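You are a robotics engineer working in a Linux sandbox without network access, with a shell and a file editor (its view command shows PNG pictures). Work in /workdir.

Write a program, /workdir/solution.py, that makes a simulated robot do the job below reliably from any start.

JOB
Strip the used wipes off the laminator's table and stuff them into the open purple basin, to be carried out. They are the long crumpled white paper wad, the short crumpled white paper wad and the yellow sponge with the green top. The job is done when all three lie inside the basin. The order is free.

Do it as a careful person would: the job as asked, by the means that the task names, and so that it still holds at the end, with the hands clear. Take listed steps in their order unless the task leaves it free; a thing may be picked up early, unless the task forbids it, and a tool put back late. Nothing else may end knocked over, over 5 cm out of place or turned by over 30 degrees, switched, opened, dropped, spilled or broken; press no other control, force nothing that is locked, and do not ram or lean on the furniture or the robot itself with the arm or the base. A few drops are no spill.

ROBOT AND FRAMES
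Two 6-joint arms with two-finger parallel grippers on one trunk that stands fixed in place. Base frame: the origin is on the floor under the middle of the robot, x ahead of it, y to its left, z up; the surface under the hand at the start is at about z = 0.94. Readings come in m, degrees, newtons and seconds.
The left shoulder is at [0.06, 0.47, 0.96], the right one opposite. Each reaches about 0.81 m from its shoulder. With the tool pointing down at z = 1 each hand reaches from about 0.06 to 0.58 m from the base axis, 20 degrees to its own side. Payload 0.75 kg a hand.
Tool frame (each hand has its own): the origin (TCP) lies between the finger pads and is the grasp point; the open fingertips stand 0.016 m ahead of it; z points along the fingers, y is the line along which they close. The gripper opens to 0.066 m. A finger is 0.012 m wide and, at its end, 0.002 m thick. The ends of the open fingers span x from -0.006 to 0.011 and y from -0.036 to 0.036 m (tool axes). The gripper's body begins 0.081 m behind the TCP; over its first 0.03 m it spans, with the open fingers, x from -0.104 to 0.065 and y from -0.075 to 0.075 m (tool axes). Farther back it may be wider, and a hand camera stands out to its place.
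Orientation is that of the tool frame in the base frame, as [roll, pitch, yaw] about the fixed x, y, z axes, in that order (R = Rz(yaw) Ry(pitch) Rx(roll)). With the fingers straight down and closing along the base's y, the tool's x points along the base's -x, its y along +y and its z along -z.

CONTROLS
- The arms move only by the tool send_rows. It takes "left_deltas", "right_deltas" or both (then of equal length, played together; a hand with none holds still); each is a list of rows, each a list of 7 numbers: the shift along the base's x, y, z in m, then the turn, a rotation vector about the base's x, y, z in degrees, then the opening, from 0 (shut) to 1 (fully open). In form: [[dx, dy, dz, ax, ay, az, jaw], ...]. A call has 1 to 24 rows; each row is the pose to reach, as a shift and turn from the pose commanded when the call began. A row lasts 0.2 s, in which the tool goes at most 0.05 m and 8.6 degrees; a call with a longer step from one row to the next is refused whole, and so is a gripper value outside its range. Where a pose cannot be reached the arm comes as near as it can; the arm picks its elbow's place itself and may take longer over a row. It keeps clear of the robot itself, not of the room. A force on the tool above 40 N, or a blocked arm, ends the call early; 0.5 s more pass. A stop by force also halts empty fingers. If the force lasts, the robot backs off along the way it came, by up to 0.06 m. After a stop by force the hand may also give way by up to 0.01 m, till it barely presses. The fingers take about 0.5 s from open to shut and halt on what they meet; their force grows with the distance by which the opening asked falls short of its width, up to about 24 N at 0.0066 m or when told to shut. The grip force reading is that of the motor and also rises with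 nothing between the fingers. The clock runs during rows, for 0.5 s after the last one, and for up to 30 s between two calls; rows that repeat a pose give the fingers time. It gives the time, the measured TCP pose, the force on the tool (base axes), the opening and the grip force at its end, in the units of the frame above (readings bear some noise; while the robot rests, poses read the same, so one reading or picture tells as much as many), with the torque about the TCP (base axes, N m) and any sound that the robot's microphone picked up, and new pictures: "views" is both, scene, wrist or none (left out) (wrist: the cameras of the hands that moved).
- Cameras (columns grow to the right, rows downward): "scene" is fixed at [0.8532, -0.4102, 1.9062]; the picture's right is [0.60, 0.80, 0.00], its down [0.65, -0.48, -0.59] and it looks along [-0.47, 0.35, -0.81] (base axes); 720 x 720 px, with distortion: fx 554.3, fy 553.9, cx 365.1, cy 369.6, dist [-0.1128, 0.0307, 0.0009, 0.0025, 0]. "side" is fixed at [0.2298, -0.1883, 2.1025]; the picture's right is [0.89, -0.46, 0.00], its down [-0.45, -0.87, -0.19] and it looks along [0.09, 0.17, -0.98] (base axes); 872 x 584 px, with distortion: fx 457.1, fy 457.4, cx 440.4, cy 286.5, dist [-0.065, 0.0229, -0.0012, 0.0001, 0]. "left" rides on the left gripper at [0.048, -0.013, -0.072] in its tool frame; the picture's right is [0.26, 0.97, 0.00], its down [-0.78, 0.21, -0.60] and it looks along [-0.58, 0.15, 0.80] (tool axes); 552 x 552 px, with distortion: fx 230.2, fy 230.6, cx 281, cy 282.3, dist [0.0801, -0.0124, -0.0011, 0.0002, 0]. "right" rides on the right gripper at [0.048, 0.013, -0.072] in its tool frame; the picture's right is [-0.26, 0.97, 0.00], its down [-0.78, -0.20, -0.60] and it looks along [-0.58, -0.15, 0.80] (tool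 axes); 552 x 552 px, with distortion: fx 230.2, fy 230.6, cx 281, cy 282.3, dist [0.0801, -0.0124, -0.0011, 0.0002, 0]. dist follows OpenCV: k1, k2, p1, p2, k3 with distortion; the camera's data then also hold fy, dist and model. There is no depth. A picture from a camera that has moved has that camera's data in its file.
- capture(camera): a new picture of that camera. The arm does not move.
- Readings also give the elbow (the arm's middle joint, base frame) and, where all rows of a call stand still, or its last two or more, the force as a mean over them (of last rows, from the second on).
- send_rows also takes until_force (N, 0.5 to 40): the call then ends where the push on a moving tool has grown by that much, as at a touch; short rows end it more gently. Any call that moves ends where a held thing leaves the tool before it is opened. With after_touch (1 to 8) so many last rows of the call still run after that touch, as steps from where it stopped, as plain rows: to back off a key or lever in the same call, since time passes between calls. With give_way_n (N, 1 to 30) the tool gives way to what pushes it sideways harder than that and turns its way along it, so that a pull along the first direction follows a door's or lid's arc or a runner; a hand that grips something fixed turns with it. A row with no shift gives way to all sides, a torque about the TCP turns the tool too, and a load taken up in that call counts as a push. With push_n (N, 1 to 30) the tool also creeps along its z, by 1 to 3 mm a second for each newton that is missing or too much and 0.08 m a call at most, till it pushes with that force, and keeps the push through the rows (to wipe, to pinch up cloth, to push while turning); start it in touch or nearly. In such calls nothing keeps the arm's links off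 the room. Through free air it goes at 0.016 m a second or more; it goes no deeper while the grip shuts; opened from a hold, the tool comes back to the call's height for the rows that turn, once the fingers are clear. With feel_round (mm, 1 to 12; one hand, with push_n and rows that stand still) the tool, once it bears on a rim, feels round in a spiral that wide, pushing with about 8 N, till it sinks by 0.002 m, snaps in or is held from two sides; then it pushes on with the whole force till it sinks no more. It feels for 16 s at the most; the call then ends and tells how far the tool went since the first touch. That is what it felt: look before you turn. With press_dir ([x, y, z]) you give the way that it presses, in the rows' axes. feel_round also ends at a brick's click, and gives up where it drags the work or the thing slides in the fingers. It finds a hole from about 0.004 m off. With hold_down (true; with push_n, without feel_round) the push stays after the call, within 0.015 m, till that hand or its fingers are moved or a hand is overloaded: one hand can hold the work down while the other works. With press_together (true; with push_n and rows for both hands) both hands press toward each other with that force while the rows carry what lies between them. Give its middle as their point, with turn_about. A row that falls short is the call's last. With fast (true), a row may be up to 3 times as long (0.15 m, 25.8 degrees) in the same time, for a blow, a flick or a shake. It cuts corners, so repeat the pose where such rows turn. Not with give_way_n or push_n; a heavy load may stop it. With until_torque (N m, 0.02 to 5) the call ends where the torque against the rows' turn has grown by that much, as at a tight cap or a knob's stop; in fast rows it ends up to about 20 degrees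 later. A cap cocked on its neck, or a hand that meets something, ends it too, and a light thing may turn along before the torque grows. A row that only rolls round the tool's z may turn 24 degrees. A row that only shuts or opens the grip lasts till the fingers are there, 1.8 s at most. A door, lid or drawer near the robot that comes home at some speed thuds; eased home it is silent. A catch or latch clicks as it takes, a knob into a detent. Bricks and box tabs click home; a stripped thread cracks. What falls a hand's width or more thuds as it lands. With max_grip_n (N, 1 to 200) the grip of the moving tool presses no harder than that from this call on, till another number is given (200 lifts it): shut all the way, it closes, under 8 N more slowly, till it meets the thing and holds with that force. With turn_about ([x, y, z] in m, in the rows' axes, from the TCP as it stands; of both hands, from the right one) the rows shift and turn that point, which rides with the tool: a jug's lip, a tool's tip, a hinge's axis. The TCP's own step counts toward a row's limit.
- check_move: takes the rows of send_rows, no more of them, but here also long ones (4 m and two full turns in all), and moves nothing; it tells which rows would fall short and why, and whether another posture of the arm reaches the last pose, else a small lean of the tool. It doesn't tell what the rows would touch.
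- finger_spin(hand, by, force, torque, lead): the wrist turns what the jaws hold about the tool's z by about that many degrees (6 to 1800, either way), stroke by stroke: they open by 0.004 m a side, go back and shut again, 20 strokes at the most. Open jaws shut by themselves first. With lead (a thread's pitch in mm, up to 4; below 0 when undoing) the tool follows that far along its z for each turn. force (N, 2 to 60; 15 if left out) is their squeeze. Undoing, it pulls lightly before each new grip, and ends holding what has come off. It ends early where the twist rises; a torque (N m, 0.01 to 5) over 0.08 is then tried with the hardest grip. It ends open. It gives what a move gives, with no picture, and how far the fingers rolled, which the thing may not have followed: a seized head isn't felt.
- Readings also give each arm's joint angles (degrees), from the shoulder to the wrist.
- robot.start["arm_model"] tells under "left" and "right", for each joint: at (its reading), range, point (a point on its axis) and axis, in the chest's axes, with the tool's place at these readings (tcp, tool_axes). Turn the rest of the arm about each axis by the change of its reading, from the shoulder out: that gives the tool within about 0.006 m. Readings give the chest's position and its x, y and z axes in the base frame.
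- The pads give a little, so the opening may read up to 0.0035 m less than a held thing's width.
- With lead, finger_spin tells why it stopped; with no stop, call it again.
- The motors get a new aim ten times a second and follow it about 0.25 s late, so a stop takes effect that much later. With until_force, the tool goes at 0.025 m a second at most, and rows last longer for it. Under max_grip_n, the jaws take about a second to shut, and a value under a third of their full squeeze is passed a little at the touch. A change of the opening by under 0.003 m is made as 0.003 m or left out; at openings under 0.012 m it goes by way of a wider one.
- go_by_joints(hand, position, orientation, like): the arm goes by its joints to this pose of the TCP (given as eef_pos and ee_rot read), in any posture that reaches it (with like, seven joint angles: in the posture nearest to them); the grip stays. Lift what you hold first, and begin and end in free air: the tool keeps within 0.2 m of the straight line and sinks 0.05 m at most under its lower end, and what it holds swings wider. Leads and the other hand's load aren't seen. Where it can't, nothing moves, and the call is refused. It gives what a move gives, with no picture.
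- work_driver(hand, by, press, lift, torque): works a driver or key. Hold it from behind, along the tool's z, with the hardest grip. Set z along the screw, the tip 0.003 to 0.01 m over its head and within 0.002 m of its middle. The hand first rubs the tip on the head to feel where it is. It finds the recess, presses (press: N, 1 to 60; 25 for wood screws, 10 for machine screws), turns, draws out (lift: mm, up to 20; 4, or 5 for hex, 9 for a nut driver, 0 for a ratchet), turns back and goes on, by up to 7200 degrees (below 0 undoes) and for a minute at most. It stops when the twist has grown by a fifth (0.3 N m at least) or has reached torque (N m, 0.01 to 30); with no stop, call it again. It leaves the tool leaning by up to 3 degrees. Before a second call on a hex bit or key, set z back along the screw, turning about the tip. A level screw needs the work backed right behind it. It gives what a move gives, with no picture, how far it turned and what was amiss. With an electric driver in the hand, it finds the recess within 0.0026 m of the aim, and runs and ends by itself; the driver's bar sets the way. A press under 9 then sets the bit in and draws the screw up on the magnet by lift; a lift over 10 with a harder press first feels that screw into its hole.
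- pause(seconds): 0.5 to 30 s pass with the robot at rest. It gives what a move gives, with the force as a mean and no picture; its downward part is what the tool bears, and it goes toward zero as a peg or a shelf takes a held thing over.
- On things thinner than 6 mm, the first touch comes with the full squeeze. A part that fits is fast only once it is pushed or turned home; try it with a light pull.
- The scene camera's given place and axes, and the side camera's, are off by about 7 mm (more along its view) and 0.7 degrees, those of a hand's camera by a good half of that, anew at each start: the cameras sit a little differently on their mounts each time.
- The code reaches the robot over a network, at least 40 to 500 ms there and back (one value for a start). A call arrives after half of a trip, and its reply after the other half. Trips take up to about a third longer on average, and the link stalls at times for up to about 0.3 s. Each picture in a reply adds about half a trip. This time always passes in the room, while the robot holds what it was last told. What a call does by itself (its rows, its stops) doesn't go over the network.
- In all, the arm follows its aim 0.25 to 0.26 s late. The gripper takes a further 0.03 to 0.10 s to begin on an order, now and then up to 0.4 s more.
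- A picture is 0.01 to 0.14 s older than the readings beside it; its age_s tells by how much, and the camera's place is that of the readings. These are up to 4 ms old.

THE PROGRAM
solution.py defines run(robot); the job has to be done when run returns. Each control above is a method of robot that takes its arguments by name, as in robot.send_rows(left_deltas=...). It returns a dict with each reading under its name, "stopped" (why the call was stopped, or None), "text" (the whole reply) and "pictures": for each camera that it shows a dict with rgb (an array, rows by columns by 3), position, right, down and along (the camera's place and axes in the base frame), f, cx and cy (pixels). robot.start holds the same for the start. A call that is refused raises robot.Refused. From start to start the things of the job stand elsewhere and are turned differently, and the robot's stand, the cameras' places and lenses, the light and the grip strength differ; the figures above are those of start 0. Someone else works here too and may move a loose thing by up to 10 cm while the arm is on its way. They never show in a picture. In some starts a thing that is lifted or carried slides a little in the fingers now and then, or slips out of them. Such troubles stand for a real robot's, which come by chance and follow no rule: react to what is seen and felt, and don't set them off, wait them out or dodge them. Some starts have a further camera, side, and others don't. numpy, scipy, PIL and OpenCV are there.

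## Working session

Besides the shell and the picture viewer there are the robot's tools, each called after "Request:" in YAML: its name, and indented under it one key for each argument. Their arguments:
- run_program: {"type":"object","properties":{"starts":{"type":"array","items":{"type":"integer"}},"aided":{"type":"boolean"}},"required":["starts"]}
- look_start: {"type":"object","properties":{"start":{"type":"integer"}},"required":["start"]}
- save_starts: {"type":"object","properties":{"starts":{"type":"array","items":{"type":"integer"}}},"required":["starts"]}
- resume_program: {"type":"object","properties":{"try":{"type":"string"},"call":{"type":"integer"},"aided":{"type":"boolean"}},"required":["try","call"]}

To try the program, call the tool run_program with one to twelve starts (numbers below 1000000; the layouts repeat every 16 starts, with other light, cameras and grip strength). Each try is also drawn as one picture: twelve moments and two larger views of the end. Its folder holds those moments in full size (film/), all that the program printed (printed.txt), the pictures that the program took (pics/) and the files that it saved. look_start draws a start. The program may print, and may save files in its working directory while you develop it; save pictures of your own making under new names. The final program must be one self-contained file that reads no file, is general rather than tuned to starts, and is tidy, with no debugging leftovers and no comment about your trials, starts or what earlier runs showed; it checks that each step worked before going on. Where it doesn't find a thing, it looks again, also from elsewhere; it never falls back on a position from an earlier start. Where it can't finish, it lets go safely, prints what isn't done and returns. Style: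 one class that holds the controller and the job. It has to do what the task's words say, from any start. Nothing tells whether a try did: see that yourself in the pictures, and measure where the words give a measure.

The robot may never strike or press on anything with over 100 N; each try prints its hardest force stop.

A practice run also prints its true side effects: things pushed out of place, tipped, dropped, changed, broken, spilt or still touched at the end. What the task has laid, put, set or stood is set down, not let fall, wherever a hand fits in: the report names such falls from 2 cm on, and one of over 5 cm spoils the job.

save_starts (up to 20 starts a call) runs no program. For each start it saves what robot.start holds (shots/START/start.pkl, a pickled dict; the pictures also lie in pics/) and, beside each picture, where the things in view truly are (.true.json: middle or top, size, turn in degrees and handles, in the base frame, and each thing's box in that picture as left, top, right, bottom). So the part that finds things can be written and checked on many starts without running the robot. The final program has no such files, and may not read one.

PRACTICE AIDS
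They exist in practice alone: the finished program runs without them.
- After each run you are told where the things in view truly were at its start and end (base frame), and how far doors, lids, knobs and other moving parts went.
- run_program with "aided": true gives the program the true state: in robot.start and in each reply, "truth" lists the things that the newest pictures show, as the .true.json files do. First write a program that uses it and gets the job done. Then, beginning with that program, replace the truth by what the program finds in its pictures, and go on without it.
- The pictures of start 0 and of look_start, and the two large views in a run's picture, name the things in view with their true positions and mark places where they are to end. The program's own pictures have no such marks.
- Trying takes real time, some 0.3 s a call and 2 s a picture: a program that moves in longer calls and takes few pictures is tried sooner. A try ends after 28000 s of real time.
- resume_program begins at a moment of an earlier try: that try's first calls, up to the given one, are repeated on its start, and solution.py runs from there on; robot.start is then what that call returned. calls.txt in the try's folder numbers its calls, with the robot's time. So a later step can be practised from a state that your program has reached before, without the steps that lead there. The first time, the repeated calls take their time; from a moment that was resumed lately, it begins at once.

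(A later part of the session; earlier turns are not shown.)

View /workdir/runs/005_start0/film.png

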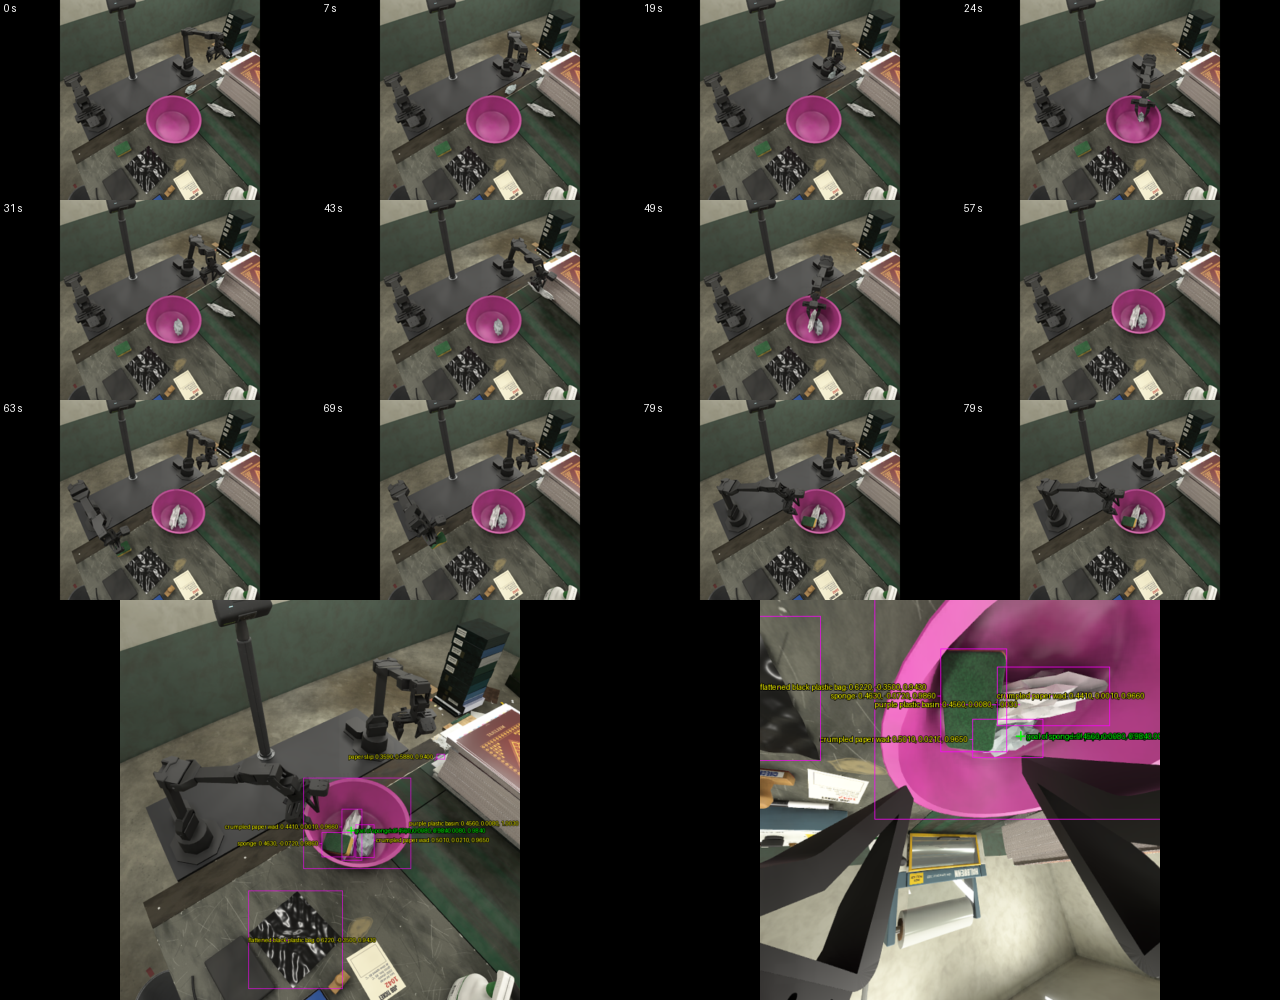

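```bash
cd /workdir && cat runs/005_start0/printed.txt | cut -c1-200 && cat runs/005_start0/calls.txt | head -20 && python3 -c "
import cv2,numpy as np,glob
fs=sorted(glob.glob('runs/005_start0/pics/*_left.png')+glob.glob('runs/005_start0/pics/*_right.png'))
ims=[]
for f in fs:
    im=cv2.resize(cv2.imread(f),(276,276)); cv2.putText(im,f.split('/')[-1][:-4],(3,15),0,.5,(0,255,255),1); ims.append(im)
while len(ims)%7: ims.append(ims[0]*0)
cv2.imwrite('/tmp/m.png',np.vstack([np.hstack(ims[i:i+7]) for i in range(0,len(ims),7)]))
"
```

```text
via left t 1.9 p [0.3285 0.3055 1.1493] off mm [-1.5  5.5 -0.7] rot [0.3 0.4 0.7] F [-10.3, 7.7, -9.9] o 0.0659 0.1 None
calib left t 4.5 p [0.4376 0.0517 1.1331] off mm [-2.4  1.7 -6.9] rot [ 0.8  0.7 -0. ] F [-14.6, 17.0, -11.9] o 0.0659 0.0 None
via left t 7.0 p [0.3358 0.2755 1.1439] off mm [ 5.8 -4.5 -6.1] rot [-0.1  0.8  0.1] F [13.9, -10.9, 10.6] o 0.0659 0.1 None
  a left t 8.5 p [0.3093 0.271  1.0919] off mm [ 4.1 -2.5 -5.2] rot [0.5 1.5 0.7] F [13.1, -9.9, 8.6] o 0.0659 0.0 None
short left t 9.3 p [0.3104 0.269  1.0901] off mm [ 3.5 -2.5 -6.1] rot [0.4 1.7 0.4] F [12.3, -8.4, 10.1] o 0.0659 0.0 None
  a left t 10.4 p [0.3091 0.2697 1.0432] off mm [ 1.6 -1.8 -3.9] rot [0.2 1.6 0. ] F [14.6, -8.1, 6.5] o 0.0659 0.0 None
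short left t 11.3 p [0.3098 0.2697 1.0411] off mm [ 0.4 -1.1 -3.8] rot [0.3 1.1 0.1] F [8.2, -6.6, 5.4] o 0.0659 0.0 None
  a left t 12.4 p [0.3102 0.2683 1.02  ] off mm [-0.4 -1.8  5.2] rot [-0.6 -0.1  0.2] F [1.0, -1.7, 7.1] o 0.0659 0.0 None
short left t 13.2 p [0.3106 0.2686 1.0109] off mm [-0.8 -2.2  5.1] rot [-0.7 -0.3 -0.1] F [-0.9, -0.1, 4.1] o 0.0659 0.0 None
short at left t 15.2 p [0.3109 0.2695 0.9667] off mm [-0.9 -1.7  2.8] rot [-0.5 -0.1 -0.3] F [0.5, -2.2, 8.0] o 0.0659 0.1 None
     crumpled [0.311, 0.269, 0.961] -84.0 0 [0.94, 0.982] None
     purple p [0.485, -0.053, 1.003] -90.0 0 [0.94, 1.067] None
     crumpled [0.598, 0.314, 0.962] -157.0 0 [0.94, 0.985] None
     sponge [0.436, -0.417, 0.956] None None None 0.972
shut left t 17.1 p [0.3111 0.2698 0.9663] off mm [-0.7 -1.4  2.4] rot [-0.5 -0.1 -0.2] F [-4.4, 2.1, 7.2] o 0.0428 21.7 None
     crumpled [0.31, 0.271, 0.961] -87.0 1 [0.94, 0.983] None
     purple p [0.485, -0.053, 1.003] -90.0 0 [0.94, 1.067] None
     crumpled [0.598, 0.314, 0.962] -157.0 0 [0.94, 0.985] None
     sponge [0.436, -0.417, 0.956] None None None 0.972
lift left t 19.2 p [0.3103 0.2703 1.1336] off mm [-1.4 -0.1 -5. ] rot [0.1 0.8 0.1] F [-7.5, 6.6, -11.0] o 0.0407 22.6 None
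     crumpled [0.307, 0.272, 1.126] -88.0 8 [1.099, 1.152] None
     purple p [0.485, -0.053, 1.003] -90.0 0 [0.94, 1.067] None
     crumpled [0.598, 0.314, 0.962] -157.0 0 [0.94, 0.985] None
     sponge [0.436, -0.417, 0.956] None None None 0.972
over left t 21.9 p [0.4392 0.0444 1.1378] off mm [-2.2  4.3 -7.2] rot [ 0.8  0.8 -0.2] F [-15.2, 19.2, -13.1] o 0.0407 21.7 None
  a left t 23.5 p [ 0.4997 -0.0058  1.0604] off mm [-2.5 -1.5 -6.8] rot [0.7 0.4 0.1] F [-21.9, 23.5, -11.7] o 0.0407 21.6 None
in left t 24.3 p [ 0.5033 -0.0031  1.0534] off mm [  0.8  -4.6 -13.4] rot [ 0.7  0.7 -0.2] F [13.3, -15.4, 9.1] o 0.0407 21.9 None
     crumpled [0.503, -0.007, 1.046] -50.0 36 [0.988, 1.103] None
     purple p [0.485, -0.053, 1.003] -90.0 0 [0.94, 1.067] None
     crumpled [0.598, 0.314, 0.962] -157.0 0 [0.94, 0.985] None
     sponge [0.436, -0.417, 0.956] None None None 0.972
open left t 26.4 p [ 0.5031 -0.0023  1.0525] off mm [  0.6  -3.8 -14.3] rot [ 0.9  0.8 -0.2] F [-1.6, 1.1, -2.7] o 0.0658 0.0 None
     crumpled [0.523, -0.035, 0.965] -37.0 0 [0.944, 0.986] None
     purple p [0.485, -0.053, 1.003] -90.0 0 [0.94, 1.067] None
     crumpled [0.598, 0.314, 0.962] -157.0 0 [0.94, 0.985] None
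     sponge [0.436, -0.417, 0.956] None None None 0.972
out left t 28.2 p [0.4277 0.0557 1.1429] off mm [  8.3  -8.1 -21.4] rot [1.1 1.1 0. ] F [17.3, -18.3, 11.4] o 0.0658 0.1 None
via left t 30.5 p [0.4457 0.2818 1.1561] off mm [  4.   -6.3 -15.3] rot [ 1.1  1.5 -0.6] F [0.1, 0.2, -9.6] o 0.0658 0.1 None
  a left t 32.2 p [0.553  0.3018 1.0869] off mm [-3.2 -2.5 -3.2] rot [ 0.5  0.8 -0.4] F [-21.7, 8.9, -10.2] o 0.0658 0.0 None
long left t 33.1 p [0.5608 0.2998 1.0746] off mm [-2.6 -0.6 -3.3] rot [ 0.6  0.5 -0.1] F [-21.1, 8.3, -10.2] o 0.0658 0.1 None
  a left t 34.2 p [0.574  0.3022 1.0427] off mm [-1.5 -1.7  2.2] rot [ 0.6 -0.3 -0.3] F [4.0, -2.4, 8.4] o 0.0658 0.1 None
long left t 35.1 p [0.5732 0.3038 1.0358] off mm [-1.1 -1.2  0.8] rot [ 0.4 -0.4 -0.2] F [5.5, -3.3, 7.6] o 0.0658 0.0 None
  a left t 36.1 p [0.5817 0.3061 1.0105] off mm [-1.6 -2.5  2.3] rot [ 0.4  0.  -0.2] F [4.0, -3.2, 6.9] o 0.0658 0.1 None
long left t 36.9 p [0.5821 0.3057 1.0032] off mm [-1.8 -4.1 -3.4] rot [ 0.5  0.4 -0.4] F [9.6, -4.2, 8.8] o 0.0658 0.1 None
long at left t 38.7 p [0.5978 0.3166 0.9754] off mm [-2.  -1.5 -0. ] rot [ 0.4 -0.1 -0.2] F [5.7, -3.5, 6.9] o 0.0658 0.1 None
     crumpled [0.523, -0.035, 0.965] -37.0 0 [0.944, 0.986] None
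     purple p [0.485, -0.053, 1.003] -90.0 0 [0.94, 1.067] None
     crumpled [0.598, 0.314, 0.962] -157.0 0 [0.94, 0.985] None
     sponge [0.436, -0.417, 0.956] None None None 0.972
shut left t 40.6 p [0.598  0.3177 0.9734] off mm [-1.8 -0.4 -2. ] rot [ 0.4 -0.1 -0.1] F [4.4, -2.6, 7.5] o 0.0358 22.2 None
     crumpled [0.523, -0.035, 0.965] -37.0 0 [0.944, 0.986] None
     purple p [0.485, -0.053, 1.003] -90.0 0 [0.94, 1.067] None
     crumpled [0.601, 0.318, 0.963] -164.0 1 [0.94, 0.986] None
     sponge [0.436, -0.417, 0.956] None None None 0.972
lift left t 43.0 p [0.5255 0.3127 1.1307] off mm [  5.7  -1.7 -23.3] rot [1.2 2.  0.4] F [-0.2, 1.4, -9.7] o 0.0354 20.8 None
     crumpled [0.523, -0.035, 0.965] -37.0 0 [0.944, 0.986] None
     purple p [0.485, -0.053, 1.003] -90.0 0 [0.94, 1.067] None
     crumpled [0.529, 0.312, 1.122] -177.0 4 [1.093, 1.151] None
     sponge [0.436, -0.417, 0.956] None None None 0.972
over left t 45.8 p [0.4344 0.0437 1.1785] off mm [ 0.1  2.  -4.8] rot [0.6 0.6 0.6] F [-16.2, 18.3, -15.4] o 0.0354 21.6 None
in left t 47.4 p [ 0.4577 -0.0089  1.0889] off mm [-2.2  3.1 -5.9] rot [0.6 0.5 0.1] F [-18.7, 24.3, -12.5] o 0.0353 21.1 None
  a left t 48.8 p [ 0.4712 -0.0457  1.0273] off mm [-1.   2.4 -8.6] rot [ 0.3  0.5 -0.1] F [-19.7, 28.7, -10.4] o 0.0353 21.3 None
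in left t 49.6 p [ 0.47   -0.0462  1.0291] off mm [-1.   1.2 -9.5] rot [ 0.4  0.4 -0.1] F [-19.6, 27.0, -10.9] o 0.0353 21.2 None
     crumpled [0.523, -0.035, 0.965] -37.0 0 [0.944, 0.986] None
     purple p [0.485, -0.053, 1.003] -90.0 0 [0.94, 1.067] None
     crumpled [0.473, -0.053, 1.022] 128.0 14 [0.973, 1.071] None
     sponge [0.436, -0.417, 0.956] None None None 0.972
open left t 51.7 p [ 0.4711 -0.0458  1.0304] off mm [ 0.1  1.6 -8.2] rot [ 0.7  0.2 -0. ] F [-8.0, 12.4, -4.1] o 0.0659 0.1 None
     crumpled [0.526, -0.033, 0.965] -44.0 0 [0.944, 0.986] None
     purple p [0.485, -0.053, 1.003] -90.0 0 [0.94, 1.067] None
     crumpled [0.469, -0.06, 0.966] 133.0 0 [0.944, 0.989] None
     sponge [0.436, -0.417, 0.956] None None None 0.972
out left t 53.0 p [ 0.4637 -0.0322  1.03  ] off mm [  43.8  -90.6 -128.2] rot [ 2.5  1.5 -0. ] F [-19.4, 26.8, -12.1] o 0.0659 0.0 stopped in row 3 (left hand): the force on the tool passed its limit 
via left t 56.9 p [0.3354 0.3423 1.1585] off mm [  49.2  -98.3 -129.7] rot [ 1.7  2.3 -0.3] F [10.2, -6.7, 5.3] o 0.0659 0.0 None
  a right t 59.8 p [ 0.4296 -0.4174  1.0537] off mm [-3.  -0.4 -2.1] rot [ 0.5  1.2 -0.3] F [-13.2, 1.0, -6.5] o 0.0659 0.0 None
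sponge right t 60.7 p [ 0.4333 -0.4179  1.0559] off mm [-2.7 -1.3 -2.2] rot [ 0.7  1.4 -0.2] F [-13.0, -1.1, -5.3] o 0.0659 0.1 None
  a right t 61.8 p [ 0.4372 -0.4182  1.011 ] off mm [ 1.5 -2.5  2.8] rot [ 0.5  0.3 -0.3] F [2.5, -1.4, 6.1] o 0.0659 0.0 None
sponge right t 62.6 p [ 0.4326 -0.4172  1.0041] off mm [ 1.1 -2.7  0.9] rot [ 0.3  0.2 -0. ] F [4.9, -0.2, 6.6] o 0.0659 0.2 None
sponge at right t 64.3 p [ 0.4333 -0.4154  0.9733] off mm [ 1.4 -1.1  6.2] rot [ 0.5 -0.3 -0.3] F [4.0, -1.5, 9.4] o 0.0659 0.1 None
     crumpled [0.5, 0.02, 0.965] -50.0 0 [0.944, 0.986] None
     purple p [0.456, 0.008, 1.003] -96.0 0 [0.94, 1.067] None
     crumpled [0.44, 0.0, 0.966] 126.0 0 [0.944, 0.989] None
     sponge [0.437, -0.417, 0.958] None None None 0.978
shut right t 67.0 p [ 0.433  -0.4144  0.9724] off mm [ 1.1 -0.1  5.3] rot [ 0.7 -0.4  0. ] F [9.5, -1.9, 12.9] o 0.0144 21.0 None
     crumpled [0.5, 0.02, 0.965] -50.0 0 [0.944, 0.986] None
     purple p [0.456, 0.008, 1.003] -96.0 0 [0.94, 1.067] None
     crumpled [0.44, 0.0, 0.966] 126.0 0 [0.944, 0.989] None
     sponge [0.437, -0.416, 0.957] None None None 0.979
lift right t 69.1 p [ 0.4316 -0.4179  1.1249] off mm [-0.3 -1.  -5.8] rot [0.5 0.9 0. ] F [-11.1, 0.0, -10.6] o 0.0087 24.3 None
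     crumpled [0.5, 0.02, 0.965] -50.0 0 [0.944, 0.986] None
     purple p [0.456, 0.008, 1.003] -96.0 0 [0.94, 1.067] None
     crumpled [0.44, 0.0, 0.966] 126.0 0 [0.944, 0.989] None
     sponge [0.437, -0.419, 1.101] None None None 1.128
over right t 72.3 p [ 0.4501 -0.1091  1.1286] off mm [-0.2 -0.1 -7.2] rot [-0.6  0.7  0.1] F [-12.9, -12.1, -7.9] o 0.0084 23.6 None
  a right t 73.9 p [ 0.4711 -0.0789  1.0449] off mm [ 0.9  1.  -2.3] rot [-0.2  0.2 -0. ] F [-2.4, -1.1, 4.0] o 0.0084 23.7 None
in right t 75.0 p [ 0.4702 -0.0798  1.0367] off mm [ 1.1  1.2 -5.6] rot [-0.1 -0.  -0.3] F [6.7, 5.0, 6.6] o 0.0084 23.6 None
     crumpled [0.5, 0.02, 0.965] -50.0 0 [0.944, 0.986] None
     purple p [0.456, 0.008, 1.003] -96.0 0 [0.94, 1.067] None
     crumpled [0.44, 0.0, 0.966] 126.0 0 [0.944, 0.989] None
     sponge [0.476, -0.069, 1.018] None None None 1.054
open right t 77.2 p [ 0.4694 -0.0791  1.0359] off mm [ 0.3  1.9 -6.4] rot [-0.1  0.2  0.1] F [-0.3, -0.2, 0.8] o 0.0657 0.1 None
     crumpled [0.501, 0.021, 0.965] -52.0 0 [0.944, 0.986] None
     purple p [0.456, 0.008, 1.003] -96.0 0 [0.94, 1.067] None
     crumpled [0.441, 0.001, 0.966] 127.0 0 [0.944, 0.989] None
     sponge [0.463, -0.072, 0.986] None None None 1.024
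out right t 79.1 p [ 0.4211 -0.1375  1.1353] off mm [  1.4   4.4 -21.1] rot [-1.   1.5  0.2] F [-1.2, 0.6, -9.6] o 0.0657 0.0 None
1 1.9 s send_rows
2 4.5 s send_rows
3 7.0 s send_rows
4 8.5 s send_rows
5 9.3 s send_rows
6 10.4 s send_rows
7 11.3 s send_rows
8 12.4 s send_rows
9 13.2 s send_rows
10 15.2 s send_rows
11 15.4 s capture
12 17.1 s send_rows
13 17.3 s capture
14 19.2 s send_rows
15 19.4 s capture
16 21.9 s send_rows
17 23.5 s send_rows
18 24.3 s send_rows
19 24.6 s capture
20 26.4 s send_rows
```

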